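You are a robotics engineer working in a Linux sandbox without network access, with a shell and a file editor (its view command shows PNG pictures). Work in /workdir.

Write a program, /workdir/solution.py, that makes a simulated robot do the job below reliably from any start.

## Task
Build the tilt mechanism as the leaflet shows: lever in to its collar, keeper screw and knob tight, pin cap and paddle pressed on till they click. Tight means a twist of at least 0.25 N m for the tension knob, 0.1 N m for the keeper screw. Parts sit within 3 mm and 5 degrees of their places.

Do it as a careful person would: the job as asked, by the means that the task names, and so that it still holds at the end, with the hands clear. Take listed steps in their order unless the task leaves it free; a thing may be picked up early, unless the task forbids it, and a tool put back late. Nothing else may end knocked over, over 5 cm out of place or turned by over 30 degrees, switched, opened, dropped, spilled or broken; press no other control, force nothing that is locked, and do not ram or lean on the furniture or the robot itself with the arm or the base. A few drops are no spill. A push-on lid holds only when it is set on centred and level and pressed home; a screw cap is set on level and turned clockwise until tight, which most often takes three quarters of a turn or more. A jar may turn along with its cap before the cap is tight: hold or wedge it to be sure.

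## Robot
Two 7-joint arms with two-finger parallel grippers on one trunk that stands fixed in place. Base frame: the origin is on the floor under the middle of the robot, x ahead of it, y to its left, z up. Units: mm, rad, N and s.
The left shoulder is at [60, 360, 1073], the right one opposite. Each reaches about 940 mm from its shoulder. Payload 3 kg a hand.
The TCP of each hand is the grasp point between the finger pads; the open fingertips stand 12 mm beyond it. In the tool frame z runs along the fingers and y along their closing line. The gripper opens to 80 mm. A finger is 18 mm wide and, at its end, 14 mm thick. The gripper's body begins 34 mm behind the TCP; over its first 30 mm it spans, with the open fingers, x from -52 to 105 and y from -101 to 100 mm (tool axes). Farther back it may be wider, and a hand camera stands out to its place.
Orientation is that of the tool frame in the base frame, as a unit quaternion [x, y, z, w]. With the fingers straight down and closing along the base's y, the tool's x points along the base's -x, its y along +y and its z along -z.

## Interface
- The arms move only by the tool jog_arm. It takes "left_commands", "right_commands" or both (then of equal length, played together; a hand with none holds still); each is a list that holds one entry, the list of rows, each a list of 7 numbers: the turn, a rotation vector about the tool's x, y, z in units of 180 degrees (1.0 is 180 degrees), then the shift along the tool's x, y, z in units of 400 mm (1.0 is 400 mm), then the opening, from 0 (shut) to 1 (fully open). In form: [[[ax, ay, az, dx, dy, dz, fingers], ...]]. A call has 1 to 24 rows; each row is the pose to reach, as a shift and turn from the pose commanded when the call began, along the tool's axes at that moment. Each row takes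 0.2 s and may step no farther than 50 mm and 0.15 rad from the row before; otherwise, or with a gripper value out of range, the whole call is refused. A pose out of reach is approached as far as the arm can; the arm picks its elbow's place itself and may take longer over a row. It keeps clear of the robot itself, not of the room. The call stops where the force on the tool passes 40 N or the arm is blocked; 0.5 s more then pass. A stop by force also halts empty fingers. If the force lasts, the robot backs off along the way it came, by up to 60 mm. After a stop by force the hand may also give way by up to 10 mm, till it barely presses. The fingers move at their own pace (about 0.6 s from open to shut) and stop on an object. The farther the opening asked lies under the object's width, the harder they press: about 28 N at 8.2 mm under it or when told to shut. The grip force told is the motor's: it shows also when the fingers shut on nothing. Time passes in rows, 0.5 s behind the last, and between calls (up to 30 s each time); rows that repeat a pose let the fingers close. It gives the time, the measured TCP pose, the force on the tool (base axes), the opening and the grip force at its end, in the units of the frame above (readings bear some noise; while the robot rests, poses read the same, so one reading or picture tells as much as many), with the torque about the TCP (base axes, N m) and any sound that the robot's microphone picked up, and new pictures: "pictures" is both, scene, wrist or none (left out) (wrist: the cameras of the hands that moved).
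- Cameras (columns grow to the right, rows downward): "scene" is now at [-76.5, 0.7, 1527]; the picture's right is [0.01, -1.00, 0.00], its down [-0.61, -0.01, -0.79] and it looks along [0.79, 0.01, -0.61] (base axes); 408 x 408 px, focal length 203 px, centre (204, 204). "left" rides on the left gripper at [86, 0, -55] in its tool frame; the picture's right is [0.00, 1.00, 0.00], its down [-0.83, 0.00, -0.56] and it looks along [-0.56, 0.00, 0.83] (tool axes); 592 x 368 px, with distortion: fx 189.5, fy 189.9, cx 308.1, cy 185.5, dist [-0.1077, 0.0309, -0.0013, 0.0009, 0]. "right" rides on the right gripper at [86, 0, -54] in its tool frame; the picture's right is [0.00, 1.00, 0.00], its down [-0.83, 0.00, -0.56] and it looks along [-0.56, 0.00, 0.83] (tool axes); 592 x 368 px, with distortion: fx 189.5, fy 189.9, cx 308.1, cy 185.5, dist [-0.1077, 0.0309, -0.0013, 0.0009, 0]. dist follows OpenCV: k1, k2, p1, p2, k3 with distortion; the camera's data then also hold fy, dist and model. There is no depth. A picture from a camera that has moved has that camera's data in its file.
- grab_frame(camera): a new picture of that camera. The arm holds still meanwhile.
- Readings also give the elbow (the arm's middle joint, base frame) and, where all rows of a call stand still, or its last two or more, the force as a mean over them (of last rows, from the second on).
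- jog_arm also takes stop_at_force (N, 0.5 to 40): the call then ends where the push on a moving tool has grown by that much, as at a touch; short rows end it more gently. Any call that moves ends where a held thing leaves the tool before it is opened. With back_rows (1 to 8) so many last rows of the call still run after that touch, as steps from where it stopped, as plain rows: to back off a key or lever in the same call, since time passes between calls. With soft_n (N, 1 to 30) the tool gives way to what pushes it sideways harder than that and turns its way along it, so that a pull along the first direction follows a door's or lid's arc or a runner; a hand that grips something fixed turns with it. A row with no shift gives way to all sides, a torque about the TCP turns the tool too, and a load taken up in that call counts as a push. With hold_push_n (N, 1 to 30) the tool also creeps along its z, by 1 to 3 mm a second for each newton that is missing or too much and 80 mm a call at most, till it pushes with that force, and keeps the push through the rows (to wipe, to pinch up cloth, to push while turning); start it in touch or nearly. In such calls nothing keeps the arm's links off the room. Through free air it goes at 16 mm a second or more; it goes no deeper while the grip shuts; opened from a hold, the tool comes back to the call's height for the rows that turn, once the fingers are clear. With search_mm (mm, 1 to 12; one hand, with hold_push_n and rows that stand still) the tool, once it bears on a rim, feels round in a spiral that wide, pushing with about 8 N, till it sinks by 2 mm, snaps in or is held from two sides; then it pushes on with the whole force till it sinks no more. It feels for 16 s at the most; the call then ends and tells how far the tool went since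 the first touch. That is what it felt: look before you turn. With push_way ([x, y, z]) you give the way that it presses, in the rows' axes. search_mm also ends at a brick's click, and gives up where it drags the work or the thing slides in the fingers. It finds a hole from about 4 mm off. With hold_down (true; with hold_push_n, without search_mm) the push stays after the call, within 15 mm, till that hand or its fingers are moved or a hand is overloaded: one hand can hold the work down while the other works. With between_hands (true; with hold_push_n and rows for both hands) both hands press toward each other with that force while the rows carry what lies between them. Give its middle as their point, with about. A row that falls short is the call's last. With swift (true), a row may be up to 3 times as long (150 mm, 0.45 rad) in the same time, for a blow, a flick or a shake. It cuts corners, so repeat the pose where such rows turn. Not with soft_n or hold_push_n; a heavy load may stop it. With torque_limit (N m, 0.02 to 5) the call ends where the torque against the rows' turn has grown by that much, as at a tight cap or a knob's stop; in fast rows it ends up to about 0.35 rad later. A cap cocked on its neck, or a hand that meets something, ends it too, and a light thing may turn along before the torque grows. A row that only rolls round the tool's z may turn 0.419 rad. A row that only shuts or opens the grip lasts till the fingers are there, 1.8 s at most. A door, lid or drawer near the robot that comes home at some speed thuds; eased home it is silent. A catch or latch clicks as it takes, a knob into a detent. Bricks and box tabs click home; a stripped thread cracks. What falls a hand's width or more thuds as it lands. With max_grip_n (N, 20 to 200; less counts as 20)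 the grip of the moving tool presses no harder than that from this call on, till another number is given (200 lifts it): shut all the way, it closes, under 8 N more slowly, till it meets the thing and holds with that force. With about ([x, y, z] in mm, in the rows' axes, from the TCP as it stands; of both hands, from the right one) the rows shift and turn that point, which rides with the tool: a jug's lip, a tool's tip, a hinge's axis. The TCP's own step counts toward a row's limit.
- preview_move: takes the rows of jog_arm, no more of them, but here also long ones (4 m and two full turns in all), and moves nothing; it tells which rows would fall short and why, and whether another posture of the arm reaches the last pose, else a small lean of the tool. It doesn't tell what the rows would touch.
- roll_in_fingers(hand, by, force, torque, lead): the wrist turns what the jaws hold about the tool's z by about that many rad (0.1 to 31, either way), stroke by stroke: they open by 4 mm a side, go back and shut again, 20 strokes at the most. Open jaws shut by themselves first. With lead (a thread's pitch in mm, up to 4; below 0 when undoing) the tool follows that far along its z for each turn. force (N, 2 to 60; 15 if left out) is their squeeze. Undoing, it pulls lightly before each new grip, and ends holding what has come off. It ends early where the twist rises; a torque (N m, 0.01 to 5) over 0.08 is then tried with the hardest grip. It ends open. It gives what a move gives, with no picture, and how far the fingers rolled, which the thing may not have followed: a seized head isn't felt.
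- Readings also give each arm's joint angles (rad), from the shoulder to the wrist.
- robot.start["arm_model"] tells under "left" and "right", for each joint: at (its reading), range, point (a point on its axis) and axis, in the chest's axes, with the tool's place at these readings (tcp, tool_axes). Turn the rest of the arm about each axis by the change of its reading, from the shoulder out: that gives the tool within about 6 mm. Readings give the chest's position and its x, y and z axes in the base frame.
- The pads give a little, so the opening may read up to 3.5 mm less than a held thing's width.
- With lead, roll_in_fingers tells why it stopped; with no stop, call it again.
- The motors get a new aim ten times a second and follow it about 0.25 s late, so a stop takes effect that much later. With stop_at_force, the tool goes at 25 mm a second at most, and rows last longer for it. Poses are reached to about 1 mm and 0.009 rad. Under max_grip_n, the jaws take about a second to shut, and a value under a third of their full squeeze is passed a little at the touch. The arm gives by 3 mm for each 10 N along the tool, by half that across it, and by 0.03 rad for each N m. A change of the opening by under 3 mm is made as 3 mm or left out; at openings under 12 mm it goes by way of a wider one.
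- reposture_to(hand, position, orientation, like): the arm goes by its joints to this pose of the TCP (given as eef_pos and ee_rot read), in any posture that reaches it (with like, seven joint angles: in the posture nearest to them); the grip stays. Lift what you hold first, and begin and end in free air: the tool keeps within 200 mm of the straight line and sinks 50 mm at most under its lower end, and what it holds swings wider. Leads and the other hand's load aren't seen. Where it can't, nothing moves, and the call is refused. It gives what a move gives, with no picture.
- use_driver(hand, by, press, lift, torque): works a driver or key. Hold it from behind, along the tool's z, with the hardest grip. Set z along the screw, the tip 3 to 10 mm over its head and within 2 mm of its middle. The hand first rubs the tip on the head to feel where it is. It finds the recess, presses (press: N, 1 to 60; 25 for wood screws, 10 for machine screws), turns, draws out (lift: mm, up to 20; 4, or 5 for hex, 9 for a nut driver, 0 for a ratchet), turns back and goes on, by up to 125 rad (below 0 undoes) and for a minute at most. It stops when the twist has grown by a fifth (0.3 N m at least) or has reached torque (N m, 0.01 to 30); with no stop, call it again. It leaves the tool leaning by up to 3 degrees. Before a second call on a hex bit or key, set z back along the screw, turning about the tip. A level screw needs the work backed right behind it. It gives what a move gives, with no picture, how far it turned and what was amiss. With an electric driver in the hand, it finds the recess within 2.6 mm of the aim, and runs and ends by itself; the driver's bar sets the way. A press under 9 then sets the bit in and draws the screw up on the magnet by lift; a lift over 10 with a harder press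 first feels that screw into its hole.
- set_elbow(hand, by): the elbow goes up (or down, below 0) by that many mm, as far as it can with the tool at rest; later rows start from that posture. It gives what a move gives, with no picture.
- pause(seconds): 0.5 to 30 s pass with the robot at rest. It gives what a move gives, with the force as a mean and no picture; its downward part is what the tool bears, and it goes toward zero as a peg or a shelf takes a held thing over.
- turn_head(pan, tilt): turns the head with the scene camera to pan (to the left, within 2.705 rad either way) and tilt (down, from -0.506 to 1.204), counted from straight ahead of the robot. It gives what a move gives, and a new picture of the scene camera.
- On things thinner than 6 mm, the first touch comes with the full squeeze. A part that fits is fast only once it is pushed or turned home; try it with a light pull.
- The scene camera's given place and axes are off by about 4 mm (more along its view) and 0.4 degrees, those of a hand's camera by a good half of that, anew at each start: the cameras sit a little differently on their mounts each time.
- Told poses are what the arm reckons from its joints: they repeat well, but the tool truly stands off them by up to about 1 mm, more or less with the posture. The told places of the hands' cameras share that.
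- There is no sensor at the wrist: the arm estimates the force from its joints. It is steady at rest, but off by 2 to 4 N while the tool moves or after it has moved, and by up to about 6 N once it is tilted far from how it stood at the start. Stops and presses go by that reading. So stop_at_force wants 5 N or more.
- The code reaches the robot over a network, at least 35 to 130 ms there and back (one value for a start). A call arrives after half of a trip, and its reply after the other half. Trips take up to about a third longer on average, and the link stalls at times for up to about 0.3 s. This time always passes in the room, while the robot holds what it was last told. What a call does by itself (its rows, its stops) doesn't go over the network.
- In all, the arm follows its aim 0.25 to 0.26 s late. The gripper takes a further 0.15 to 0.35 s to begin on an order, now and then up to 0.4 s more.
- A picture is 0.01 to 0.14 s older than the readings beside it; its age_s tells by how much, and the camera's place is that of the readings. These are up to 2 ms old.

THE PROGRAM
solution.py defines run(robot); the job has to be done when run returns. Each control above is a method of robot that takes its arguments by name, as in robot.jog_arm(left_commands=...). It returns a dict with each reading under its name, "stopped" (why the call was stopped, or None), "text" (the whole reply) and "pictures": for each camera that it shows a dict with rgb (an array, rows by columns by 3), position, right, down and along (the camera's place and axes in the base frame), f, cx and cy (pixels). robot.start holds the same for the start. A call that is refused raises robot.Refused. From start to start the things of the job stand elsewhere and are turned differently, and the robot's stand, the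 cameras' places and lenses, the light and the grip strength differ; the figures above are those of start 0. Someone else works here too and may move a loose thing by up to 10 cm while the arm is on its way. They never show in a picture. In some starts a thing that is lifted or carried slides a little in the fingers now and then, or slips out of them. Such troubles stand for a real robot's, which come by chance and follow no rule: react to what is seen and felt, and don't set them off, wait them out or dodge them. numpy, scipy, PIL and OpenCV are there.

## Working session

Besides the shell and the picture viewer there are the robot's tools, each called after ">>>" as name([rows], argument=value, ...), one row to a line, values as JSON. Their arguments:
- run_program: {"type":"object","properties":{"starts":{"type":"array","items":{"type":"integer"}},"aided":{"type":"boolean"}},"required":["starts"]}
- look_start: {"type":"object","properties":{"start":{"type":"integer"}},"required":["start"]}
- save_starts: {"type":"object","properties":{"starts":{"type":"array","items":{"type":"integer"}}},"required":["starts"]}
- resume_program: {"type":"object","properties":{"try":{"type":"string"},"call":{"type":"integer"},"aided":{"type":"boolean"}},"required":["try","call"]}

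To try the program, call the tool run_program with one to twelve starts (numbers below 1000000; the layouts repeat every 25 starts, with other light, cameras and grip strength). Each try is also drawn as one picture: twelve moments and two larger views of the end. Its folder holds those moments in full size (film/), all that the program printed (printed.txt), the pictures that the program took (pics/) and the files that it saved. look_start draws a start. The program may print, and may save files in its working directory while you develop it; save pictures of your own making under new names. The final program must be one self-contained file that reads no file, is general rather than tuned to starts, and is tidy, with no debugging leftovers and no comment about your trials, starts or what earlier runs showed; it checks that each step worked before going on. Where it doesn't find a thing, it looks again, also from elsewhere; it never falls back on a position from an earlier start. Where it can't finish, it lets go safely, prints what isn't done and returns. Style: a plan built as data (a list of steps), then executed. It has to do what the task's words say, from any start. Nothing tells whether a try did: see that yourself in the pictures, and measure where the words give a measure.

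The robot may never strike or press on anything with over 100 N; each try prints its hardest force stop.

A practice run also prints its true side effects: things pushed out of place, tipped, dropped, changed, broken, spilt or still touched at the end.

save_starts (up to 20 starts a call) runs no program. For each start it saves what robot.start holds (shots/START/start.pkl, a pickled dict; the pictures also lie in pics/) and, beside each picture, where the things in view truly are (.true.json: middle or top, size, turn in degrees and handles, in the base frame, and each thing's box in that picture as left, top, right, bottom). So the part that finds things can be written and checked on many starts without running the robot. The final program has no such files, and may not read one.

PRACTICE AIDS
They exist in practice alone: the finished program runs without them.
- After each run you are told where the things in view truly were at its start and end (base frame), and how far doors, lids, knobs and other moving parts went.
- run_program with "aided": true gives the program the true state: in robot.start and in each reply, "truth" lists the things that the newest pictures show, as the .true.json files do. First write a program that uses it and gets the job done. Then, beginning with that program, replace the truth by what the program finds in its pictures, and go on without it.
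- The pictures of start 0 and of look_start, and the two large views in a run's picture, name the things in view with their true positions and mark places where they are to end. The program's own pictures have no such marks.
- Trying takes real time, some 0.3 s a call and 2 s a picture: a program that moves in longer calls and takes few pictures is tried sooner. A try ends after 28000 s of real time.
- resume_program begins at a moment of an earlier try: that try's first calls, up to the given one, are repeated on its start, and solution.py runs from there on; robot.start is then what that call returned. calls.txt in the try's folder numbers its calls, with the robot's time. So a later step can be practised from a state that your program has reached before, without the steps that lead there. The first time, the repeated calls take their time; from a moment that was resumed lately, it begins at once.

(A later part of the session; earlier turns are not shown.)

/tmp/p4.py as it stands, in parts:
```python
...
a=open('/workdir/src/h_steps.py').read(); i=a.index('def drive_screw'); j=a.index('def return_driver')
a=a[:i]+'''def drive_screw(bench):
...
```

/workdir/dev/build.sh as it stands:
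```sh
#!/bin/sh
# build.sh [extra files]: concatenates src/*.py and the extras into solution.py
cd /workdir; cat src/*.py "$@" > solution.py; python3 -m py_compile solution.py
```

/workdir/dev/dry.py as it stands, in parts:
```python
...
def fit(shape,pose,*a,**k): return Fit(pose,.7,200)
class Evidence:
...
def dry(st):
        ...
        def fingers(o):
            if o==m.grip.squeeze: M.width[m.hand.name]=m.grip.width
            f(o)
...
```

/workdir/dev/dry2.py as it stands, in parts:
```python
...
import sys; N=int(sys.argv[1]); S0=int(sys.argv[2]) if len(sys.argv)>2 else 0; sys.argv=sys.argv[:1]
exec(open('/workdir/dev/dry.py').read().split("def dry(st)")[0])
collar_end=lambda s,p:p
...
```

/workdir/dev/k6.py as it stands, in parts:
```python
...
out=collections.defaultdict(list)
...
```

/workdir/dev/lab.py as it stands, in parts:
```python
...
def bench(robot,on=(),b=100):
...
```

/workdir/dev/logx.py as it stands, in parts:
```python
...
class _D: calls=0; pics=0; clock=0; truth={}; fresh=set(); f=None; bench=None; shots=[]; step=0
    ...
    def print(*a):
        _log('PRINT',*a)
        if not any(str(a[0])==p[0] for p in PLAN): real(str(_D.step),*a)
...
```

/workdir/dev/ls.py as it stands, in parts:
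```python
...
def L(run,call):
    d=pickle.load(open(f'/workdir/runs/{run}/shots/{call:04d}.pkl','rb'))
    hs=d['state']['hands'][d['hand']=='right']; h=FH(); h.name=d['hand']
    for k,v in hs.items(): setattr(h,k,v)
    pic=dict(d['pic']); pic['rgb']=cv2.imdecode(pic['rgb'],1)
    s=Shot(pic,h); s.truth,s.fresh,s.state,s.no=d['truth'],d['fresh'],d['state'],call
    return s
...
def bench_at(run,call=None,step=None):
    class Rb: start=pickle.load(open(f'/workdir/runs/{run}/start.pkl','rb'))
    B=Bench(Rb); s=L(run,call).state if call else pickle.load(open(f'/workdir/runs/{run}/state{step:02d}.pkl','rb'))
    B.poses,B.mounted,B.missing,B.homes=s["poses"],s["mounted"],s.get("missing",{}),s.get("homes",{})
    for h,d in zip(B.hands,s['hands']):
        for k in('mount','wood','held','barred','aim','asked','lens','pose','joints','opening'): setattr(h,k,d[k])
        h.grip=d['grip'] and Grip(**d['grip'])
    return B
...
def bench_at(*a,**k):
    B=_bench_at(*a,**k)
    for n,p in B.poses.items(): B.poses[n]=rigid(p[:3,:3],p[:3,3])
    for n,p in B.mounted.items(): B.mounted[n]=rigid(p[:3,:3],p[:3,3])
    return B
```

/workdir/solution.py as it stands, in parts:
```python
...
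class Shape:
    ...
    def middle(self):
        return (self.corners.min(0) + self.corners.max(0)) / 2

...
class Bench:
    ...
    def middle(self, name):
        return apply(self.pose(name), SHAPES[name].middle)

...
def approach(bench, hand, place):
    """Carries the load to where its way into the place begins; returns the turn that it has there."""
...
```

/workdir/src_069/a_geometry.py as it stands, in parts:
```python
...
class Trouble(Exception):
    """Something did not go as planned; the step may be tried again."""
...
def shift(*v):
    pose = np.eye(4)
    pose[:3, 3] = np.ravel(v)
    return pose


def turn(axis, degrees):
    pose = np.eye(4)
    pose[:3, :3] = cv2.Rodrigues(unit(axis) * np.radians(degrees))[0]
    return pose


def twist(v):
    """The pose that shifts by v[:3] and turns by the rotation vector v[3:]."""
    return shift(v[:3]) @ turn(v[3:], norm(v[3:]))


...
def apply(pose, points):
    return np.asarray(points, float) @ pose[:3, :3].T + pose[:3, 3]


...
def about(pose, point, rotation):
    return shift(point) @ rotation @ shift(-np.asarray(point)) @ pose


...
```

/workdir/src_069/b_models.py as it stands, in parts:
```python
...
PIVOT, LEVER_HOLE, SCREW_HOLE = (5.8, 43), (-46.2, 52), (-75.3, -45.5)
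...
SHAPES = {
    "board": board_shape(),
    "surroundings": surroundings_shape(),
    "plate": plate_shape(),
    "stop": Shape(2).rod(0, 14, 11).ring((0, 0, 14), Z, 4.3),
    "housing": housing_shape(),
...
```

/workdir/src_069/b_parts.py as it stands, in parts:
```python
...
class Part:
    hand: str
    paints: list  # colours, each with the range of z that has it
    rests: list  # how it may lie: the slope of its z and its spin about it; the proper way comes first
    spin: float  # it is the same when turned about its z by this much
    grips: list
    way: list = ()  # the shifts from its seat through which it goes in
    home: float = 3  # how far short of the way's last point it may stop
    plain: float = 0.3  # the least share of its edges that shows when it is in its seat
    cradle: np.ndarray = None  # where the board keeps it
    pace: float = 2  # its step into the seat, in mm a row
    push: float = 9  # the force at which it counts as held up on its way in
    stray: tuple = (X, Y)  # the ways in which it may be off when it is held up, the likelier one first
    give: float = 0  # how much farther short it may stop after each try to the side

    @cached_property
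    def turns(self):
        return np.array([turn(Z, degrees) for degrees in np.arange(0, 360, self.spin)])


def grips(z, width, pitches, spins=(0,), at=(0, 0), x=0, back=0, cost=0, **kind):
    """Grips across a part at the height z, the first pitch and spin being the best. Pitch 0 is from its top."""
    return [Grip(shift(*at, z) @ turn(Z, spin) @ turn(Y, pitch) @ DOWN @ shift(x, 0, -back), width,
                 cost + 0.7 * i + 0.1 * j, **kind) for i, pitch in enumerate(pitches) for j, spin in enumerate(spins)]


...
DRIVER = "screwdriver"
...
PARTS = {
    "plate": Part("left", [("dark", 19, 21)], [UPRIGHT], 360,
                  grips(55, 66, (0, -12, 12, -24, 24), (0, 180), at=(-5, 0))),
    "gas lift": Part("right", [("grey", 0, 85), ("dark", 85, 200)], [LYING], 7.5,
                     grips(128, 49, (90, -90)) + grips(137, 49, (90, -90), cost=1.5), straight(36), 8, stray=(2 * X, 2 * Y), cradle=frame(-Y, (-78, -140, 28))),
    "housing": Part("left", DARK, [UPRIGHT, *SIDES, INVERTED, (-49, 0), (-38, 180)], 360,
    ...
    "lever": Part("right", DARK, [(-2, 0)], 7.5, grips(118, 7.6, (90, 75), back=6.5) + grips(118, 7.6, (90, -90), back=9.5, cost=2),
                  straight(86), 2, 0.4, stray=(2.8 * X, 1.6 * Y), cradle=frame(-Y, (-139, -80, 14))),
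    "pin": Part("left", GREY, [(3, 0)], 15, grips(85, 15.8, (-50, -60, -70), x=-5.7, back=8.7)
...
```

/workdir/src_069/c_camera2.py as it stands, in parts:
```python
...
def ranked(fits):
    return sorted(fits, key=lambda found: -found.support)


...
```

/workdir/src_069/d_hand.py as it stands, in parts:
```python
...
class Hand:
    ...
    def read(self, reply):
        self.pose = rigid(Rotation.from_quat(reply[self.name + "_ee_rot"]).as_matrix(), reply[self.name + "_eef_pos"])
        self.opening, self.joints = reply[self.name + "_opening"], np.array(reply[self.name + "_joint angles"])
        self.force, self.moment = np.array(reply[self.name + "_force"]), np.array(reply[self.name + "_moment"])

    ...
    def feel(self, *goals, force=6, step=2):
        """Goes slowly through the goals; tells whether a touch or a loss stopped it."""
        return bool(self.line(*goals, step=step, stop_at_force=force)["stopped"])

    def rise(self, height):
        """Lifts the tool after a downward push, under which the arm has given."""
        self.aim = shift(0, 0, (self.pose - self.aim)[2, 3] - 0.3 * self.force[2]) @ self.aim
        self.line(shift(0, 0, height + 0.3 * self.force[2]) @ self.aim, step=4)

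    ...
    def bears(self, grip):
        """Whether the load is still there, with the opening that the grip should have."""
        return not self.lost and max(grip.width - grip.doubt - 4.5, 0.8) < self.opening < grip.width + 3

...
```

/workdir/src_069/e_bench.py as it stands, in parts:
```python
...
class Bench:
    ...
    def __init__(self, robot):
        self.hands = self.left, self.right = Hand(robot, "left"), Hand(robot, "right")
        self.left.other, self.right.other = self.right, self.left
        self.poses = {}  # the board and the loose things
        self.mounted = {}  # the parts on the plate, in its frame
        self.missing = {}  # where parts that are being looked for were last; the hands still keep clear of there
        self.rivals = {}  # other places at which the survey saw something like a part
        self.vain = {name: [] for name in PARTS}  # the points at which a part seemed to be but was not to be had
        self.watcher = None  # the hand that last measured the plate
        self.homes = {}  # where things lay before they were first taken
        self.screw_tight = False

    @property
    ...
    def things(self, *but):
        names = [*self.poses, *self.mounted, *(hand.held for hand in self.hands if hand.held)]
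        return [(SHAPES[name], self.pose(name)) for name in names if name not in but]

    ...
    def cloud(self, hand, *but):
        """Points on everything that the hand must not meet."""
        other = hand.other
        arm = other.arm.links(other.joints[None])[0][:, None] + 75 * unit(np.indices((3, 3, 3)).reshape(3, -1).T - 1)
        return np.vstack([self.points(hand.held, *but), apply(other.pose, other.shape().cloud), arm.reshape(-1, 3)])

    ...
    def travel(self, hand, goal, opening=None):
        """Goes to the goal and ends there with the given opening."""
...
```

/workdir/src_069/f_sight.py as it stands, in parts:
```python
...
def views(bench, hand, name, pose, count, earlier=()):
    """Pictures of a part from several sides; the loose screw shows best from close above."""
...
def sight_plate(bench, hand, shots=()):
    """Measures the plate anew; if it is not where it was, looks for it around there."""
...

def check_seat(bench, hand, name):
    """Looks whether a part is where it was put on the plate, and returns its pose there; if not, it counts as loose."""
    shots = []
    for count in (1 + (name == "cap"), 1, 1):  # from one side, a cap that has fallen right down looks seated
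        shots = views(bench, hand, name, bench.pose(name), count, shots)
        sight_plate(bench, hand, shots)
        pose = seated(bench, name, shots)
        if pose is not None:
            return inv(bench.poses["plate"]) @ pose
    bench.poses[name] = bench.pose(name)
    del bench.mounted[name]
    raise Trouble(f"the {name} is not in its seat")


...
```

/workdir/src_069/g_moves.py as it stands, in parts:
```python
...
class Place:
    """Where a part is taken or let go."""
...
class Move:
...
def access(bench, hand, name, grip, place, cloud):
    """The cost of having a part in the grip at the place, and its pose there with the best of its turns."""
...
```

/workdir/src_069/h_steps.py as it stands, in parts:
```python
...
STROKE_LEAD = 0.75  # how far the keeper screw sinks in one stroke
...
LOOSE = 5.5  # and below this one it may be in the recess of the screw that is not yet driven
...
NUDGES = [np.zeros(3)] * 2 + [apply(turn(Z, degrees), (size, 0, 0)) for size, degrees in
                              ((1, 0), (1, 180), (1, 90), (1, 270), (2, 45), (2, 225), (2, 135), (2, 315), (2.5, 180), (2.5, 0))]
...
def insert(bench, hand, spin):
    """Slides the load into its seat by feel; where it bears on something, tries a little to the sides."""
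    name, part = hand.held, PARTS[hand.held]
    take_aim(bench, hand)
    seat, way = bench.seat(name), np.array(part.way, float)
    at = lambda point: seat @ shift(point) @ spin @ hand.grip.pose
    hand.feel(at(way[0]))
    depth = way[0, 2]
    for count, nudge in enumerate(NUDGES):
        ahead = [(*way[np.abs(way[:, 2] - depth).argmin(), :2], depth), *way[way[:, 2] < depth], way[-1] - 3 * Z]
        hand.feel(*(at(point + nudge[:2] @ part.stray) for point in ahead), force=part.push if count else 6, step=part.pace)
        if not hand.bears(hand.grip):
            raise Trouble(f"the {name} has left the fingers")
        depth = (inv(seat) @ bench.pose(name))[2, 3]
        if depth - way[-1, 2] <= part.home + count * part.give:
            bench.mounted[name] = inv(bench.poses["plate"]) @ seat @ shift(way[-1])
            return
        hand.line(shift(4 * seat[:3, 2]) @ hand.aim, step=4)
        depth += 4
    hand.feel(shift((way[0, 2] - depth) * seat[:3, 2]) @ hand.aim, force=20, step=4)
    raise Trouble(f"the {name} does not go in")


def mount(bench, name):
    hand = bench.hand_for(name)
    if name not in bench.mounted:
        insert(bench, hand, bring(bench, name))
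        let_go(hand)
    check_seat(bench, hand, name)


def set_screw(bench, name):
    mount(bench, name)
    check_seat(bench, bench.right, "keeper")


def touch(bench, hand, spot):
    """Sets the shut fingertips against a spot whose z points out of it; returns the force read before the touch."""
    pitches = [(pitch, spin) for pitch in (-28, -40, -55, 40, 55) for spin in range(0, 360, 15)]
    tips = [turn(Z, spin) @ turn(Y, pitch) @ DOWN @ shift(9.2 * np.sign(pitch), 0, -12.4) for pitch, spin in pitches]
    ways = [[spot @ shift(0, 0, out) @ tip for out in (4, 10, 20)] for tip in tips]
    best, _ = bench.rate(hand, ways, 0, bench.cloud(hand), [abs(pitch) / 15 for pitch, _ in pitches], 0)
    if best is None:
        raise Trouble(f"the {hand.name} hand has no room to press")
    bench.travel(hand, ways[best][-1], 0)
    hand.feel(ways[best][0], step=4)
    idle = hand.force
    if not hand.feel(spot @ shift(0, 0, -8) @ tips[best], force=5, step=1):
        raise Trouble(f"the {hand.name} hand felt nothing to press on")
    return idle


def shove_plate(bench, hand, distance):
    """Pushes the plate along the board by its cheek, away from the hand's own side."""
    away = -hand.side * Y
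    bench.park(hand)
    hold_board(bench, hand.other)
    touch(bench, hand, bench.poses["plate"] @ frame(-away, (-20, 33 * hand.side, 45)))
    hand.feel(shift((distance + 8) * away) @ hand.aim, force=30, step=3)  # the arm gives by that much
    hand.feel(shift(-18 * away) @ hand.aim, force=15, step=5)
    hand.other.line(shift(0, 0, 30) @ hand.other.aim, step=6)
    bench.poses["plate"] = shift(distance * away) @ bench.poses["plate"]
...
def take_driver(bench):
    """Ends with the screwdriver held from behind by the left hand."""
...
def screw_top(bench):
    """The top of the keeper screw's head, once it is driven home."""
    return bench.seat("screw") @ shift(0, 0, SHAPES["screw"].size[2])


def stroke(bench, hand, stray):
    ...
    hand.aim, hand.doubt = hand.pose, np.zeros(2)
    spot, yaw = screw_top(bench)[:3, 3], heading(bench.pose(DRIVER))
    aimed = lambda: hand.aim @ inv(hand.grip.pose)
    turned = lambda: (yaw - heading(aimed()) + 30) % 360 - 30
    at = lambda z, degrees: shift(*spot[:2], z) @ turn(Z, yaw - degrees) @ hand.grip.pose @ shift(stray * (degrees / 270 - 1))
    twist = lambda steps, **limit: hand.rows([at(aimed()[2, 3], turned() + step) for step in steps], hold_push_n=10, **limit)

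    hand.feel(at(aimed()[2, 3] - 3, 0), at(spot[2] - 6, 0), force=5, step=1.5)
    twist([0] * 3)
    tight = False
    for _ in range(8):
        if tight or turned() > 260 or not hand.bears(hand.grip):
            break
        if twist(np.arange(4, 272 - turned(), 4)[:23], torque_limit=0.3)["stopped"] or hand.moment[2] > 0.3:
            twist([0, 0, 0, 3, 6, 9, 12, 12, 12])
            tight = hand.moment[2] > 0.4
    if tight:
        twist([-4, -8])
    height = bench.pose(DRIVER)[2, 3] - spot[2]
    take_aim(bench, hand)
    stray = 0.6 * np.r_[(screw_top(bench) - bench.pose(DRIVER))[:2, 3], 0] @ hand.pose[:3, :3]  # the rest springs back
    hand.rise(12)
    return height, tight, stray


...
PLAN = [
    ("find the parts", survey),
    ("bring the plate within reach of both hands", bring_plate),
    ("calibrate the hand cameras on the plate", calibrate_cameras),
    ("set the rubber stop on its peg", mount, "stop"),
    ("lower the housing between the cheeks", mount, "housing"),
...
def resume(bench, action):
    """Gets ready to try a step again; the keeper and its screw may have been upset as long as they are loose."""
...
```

```bash
cd /workdir; export OMP_NUM_THREADS=1
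python3 - <<'E'
def sub(f,a,b):
    s=open('src/'+f).read(); assert s.count(a)==1,(f,a,s.count(a)); open('src/'+f,'w').write(s.replace(a,b))
sub('b_parts.py','''    give: float = 0  # how much''','''    nudges: int = 10  # how many tries to the side it gets in one grip
    give: float = 0  # how much''')
sub('b_parts.py','stray=(2.8 * X, 1.6 * Y), cradle','stray=(2.8 * X, 1.6 * Y), nudges=4, cradle')
sub('e_bench.py','''        self.screw_tight = False
''','''        self.nudges = {name: itertools.cycle(NUDGES[2:]) for name in PARTS}  # a new grip goes on where the last one left off
        self.screw_started = self.screw_tight = False
''')
sub('f_sight.py','''(1 + (name == "cap"), 1, 1):  # from one side, a cap that has fallen right down looks seated''',
 '''(1 + (name in ("cap", "lever")), 1, 1):  # from one side, these may look seated when they are too low or too high''')
sub('h_steps.py','enumerate(NUDGES):','enumerate([*NUDGES[:2], *itertools.islice(bench.nudges[name], part.nudges)]):')
sub('h_steps.py','''def set_screw(bench, name):
    mount(bench, name)
    check_seat(bench, bench.right, "keeper")
''','''def set_screw(bench, name):
    bench.screw_started &= name in bench.mounted
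    mount(bench, name)
    check_seat(bench, bench.right, "keeper")


def take_out_screw(bench):
    """If the loose screw leans in the keeper's hole, the right hand takes it by its head, stands it up and lifts it out."""
    hand, grip = bench.right, PARTS["screw"].grips[0]
    check_seat(bench, hand, "screw")
    shots = views(bench, hand, "screw", bench.pose("screw"), 3)
    sight_plate(bench, hand, shots)
    aside = head_aside(bench, shots)
    if aside is None:
        return
    place = Place(shift(aside) @ bench.pose("screw"), np.outer((0, 14), Z), 10)
    cost, pose = access(bench, hand, "screw", grip, place, bench.cloud(hand, "screw"))
    if cost == np.inf:
        return
    tool = pose @ grip.pose
    bench.travel(hand, shift(0, 0, 14) @ tool, grip.width + 10)
    if not hand.feel(tool):
        hand.fingers(0)
    if hand.bears(grip) and not hand.feel(shift(-aside) @ tool, shift(14 * Z - aside) @ tool, step=1) and hand.bears(grip):
        hand.held, hand.grip, hand.move = "screw", grip, Move(cost, hand, "screw", grip, bench.homes["screw"], place)
        del bench.mounted["screw"]
    else:
        hand.fingers(grip.width + 10)
        hand.feel(hand.aim @ shift(0, 0, -45), force=12, step=5)
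''')
sub('h_steps.py','''    twist([0] * 3)
    tight = False
''','''    if not bench.screw_started and bench.pose(DRIVER)[2, 3] < spot[2]:
        hand.rise(22)
        take_out_screw(bench)
        raise Trouble("the screwdriver's tip came down beside the screw")
    twist([0] * 3)
    tight = False
''')
sub('h_steps.py','''    height = bench.pose(DRIVER)[2, 3] - spot[2]
''','''    height = bench.pose(DRIVER)[2, 3] - spot[2]
    bench.screw_started |= bool(0 < height < LOOSE - STROKE_LEAD)
''')
sub('f_sight.py','''def check_seat(bench, hand, name):''','''def head_aside(bench, shots):
    """How far the head of the loose screw is from its place, if the screw seems to lean in the keeper's hole; else None."""
    put, hole = bench.pose("screw"), apply(bench.poses["plate"], (*SCREW_HOLE, 57.5))
    leaned = lambda degrees: (about(put, hole, turn(turn(Z, way)[:3, 0], degrees)) for way in range(0, 360, 30))
    upright, aslant = (ranked(fit(SHAPES["screw"], pose, shots, (0.5, 0.5, 1, 2, 2, 0.1), (2, 1.5), bench.things("screw")) for pose in poses)[0]
                       for poses in ([put, *leaned(14)], leaned(28)))
    return apply(aslant.pose, 13.4 * Z) - apply(put, 13.4 * Z) if aslant.support > 0.9 * upright.support else None


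def check_seat(bench, hand, name):''')
E
sed -n 60,140p dev/dry.py | cut -c1-240; sh dev/build.sh; cat dev/base.py | head -12; time sh dev/dryall.sh 0 1 | cut -c1-250
```

```text
find_ring=lambda *a:(.3,np.zeros(3))
def dry(st):
    global pick,hand_over,BOARDPOSE
    M=Mock(st); B=M.B=Bench(M); log=[]; t0=time.time()
    B.poses=world(st,SEED); BOARDPOSE=B.board
    for h in B.hands: sethand(M.h[h.name],parked(h)); h.read(M.reply()); h.aim=h.pose
    _pick,_over=pick,hand_over
    def pick(b,m):
        i=PARTS[m.name].grips.index(m.grip) if m.grip in PARTS[m.name].grips else 999
        if V or i>1 or m.cost>6: log.append('%s:%s g%d c%.1f'%(m.name,m.hand.name[0],i,m.cost))
        f=m.hand.fingers
        def fingers(o):
            if o==m.grip.squeeze: M.width[m.hand.name]=m.grip.width
            f(o)
        m.hand.fingers=fingers
        try: _pick(b,m)
        finally: del m.hand.fingers
    def hand_over(b,g,c): M.width[g.other.name]=c[0].width; _over(b,g,c)
    try:
        for title,action,*a in PLAN[1:]:
            t1,c1=time.time(),M.t
            try: action(B,*a)
            except Trouble as e:
                log.append('FAIL %s: %s'%(title,e)); pickle.dump((B.poses,B.mounted,[(h.pose,h.joints,h.held,h.grip,h.opening) for h in B.hands]),open(f'/workdir/tmp/dryfail{st}.pkl','wb'))
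                if V: raise
                break
            if V: print('%-45s sim %4.0f cpu %4.1f'%(title,M.t-c1,time.time()-t1),log); log.clear()
    finally: pick,hand_over=_pick,_over
    print(st,'sim %.0f calls %d pics %d cpu %.0f short %d'%(M.t,M.n,M.pics,time.time()-t0,M.short),' | '.join(log),flush=True)
if __name__=='__main__':
    for st in [int(a) for a in sys.argv[1:] if a!='-v']: dry(st)
"""offline helpers: exec(open('dev/base.py').read())"""
import glob,json,pickle,os,re,time,sys
exec(''.join(open(f).read() for f in sorted(glob.glob('/workdir/src/*.py'))))
np.set_printoptions(precision=1,suppress=True,linewidth=170)
NAMES={'mechanism plate':'plate','rubber stop':'stop','rocker housing':'housing','pivot pin':'pin','tension spring':'spring','spring sleeve':'sleeve','spring washer':'washer','height lever':'lever','lever keeper':'keeper','short gas lift':'gas lift','pin cap':'cap','tension knob':'knob','height paddle':'paddle','cross screwdriver':'screwdriver','keeper screw':'screw'}
def offtruth(st):
    t={}
    for f in glob.glob(f'/workdir/shots/{st}/pics/*.true.json'):
        for x in json.load(open(f))['things']: t[NAMES.get(x['name'],x['name'])]=x
    for f in glob.glob(f'/workdir/runs/026_start{st}/survey.pkl'):
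        for d in pickle.load(open(f,'rb')):
            for x in d['truth'] or []: t[NAMES.get(x['name'],x['name'])]=x
0 sim 1304 pics 126 cpu 46 housing:l g11 c2.7 | screw:r g999 c6.1
1 sim 1269 pics 126 cpu 45  | screw:r g999 c5.9
real	0m47.855s
user	1m32.256s
sys	0m0.378s
```

```bash
cd /workdir; export OMP_NUM_THREADS=1
sed -i 's/    if not bench.screw_started and bench.pose(DRIVER)\[2, 3\] < spot\[2\]:/    if not bench.screw_started and hand.bears(hand.grip) and bench.pose(DRIVER)[2, 3] < spot[2]:/' src/h_steps.py; sh dev/build.sh
cat > tmp/t_out.py <<'E'
exec(open('/workdir/dev/ls.py').read())
B=bench_at('073_start181',7); shots=[L('073_start181',c) for c in (3,5,7)]
sight_plate(B,B.right,shots); a=head_aside(B,shots); print('aside',a,a@B.poses['plate'][:3,:3])
g=PARTS['screw'].grips[0]
for d in [a]+[apply(turn(Z,k),(5,0,-1)) for k in range(0,360,45)]:
    c,p=access(B,B.right,'screw',g,Place(shift(d)@B.pose('screw'),np.outer((0,14),Z),10),B.cloud(B.right,'screw')); print(d,round(c,1),None if p is None else (p@g.pose)[:3,2].round(2).tolist())
E
cat > tmp/t_out2.py <<'E'
import sys; src=open('/workdir/dev/dry.py').read().split("if __name__")[0]; exec(src)
_stroke=stroke; n=[0]
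def head_aside(b,s): return np.array([4.,2,-1])
def take(b):
    take_driver(b); approach(b,b.left,Place(screw_top(b),np.outer((12,26),Z),0))
    M=b.right.robot; f=b.right.fingers
    def fingers(o):
        if o==0: M.width['right']=9.6
        f(o)
    b.right.fingers=fingers; take_out_screw(b); del b.right.fingers
    print('held',b.right.held,b.left.held,'screw' in b.mounted); resume(b,set_screw); print('held',b.right.held,b.left.held,b.middle('screw')); set_screw(b,'screw')
k=[p[1] for p in PLAN].index(drive_screw); PLAN.insert(k,('take',take)); dry(2)
E
(python3 tmp/t_out.py > tmp/o1.txt 2>&1 & python3 tmp/t_out2.py > tmp/o2.txt 2>&1; wait); tail -12 tmp/o1.txt; tail -8 tmp/o2.txt; stat -c '%y %n' runs/0{69_start162,70_start174}/solution.py runs/0{69_start16[2-9],70_start17[4-9]}/film.png | cut -c12-19,36-
```

```text
aside [ 3.9  2.2 -0.2] [ 3.5  2.8 -0.2]
[ 3.9  2.2 -0.2] 1.4 [0.97, 0.09, -0.24]
[ 5.  0. -1.] 1.7 [0.97, 0.09, -0.24]
[ 3.5  3.5 -1. ] 1.4 [0.97, 0.09, -0.24]
[ 0.  5. -1.] 1.3 [0.97, 0.09, -0.24]
[-3.5  3.5 -1. ] 1.2 [0.96, -0.16, -0.24]
[-5.  0. -1.] 1.2 [0.96, -0.16, -0.24]
[-3.5 -3.5 -1. ] 1.3 [0.96, -0.16, -0.24]
[-0. -5. -1.] 1.4 [0.96, -0.16, -0.24]
[ 3.5 -3.5 -1. ] 1.4 [0.97, 0.09, -0.24]
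held screw screwdriver False
2 sim 934 calls 423 pics 92 cpu 38 short 0 cap:r g0 c8.1 | cap:r g5 c5.8 | FAIL take: the right hand did not get hold of the screwdriver
02:37:58 runs/069_start162/solution.py
03:23:35 runs/070_start174/solution.py
00:00:00 runs/069_start162/film.png
00:00:00 runs/069_start163/film.png
00:00:00 runs/069_start164/film.png
00:00:00 runs/069_start165/film.png
00:00:00 runs/069_start166/film.png
00:00:00 runs/069_start167/film.png
00:00:00 runs/069_start168/film.png
00:00:00 runs/069_start169/film.png
00:00:00 runs/070_start174/film.png
00:00:00 runs/070_start175/film.png
00:00:00 runs/070_start176/film.png
00:00:00 runs/070_start177/film.png
00:00:00 runs/070_start178/film.png
00:00:00 runs/070_start179/film.png
```

```bash
cd /workdir; rm -f tmp/cfg.json; sh dev/build.sh; cp -r src src_074; grep -c "DEV" solution.py; wc -l solution.py
```

```text
0
2558 solution.py
```

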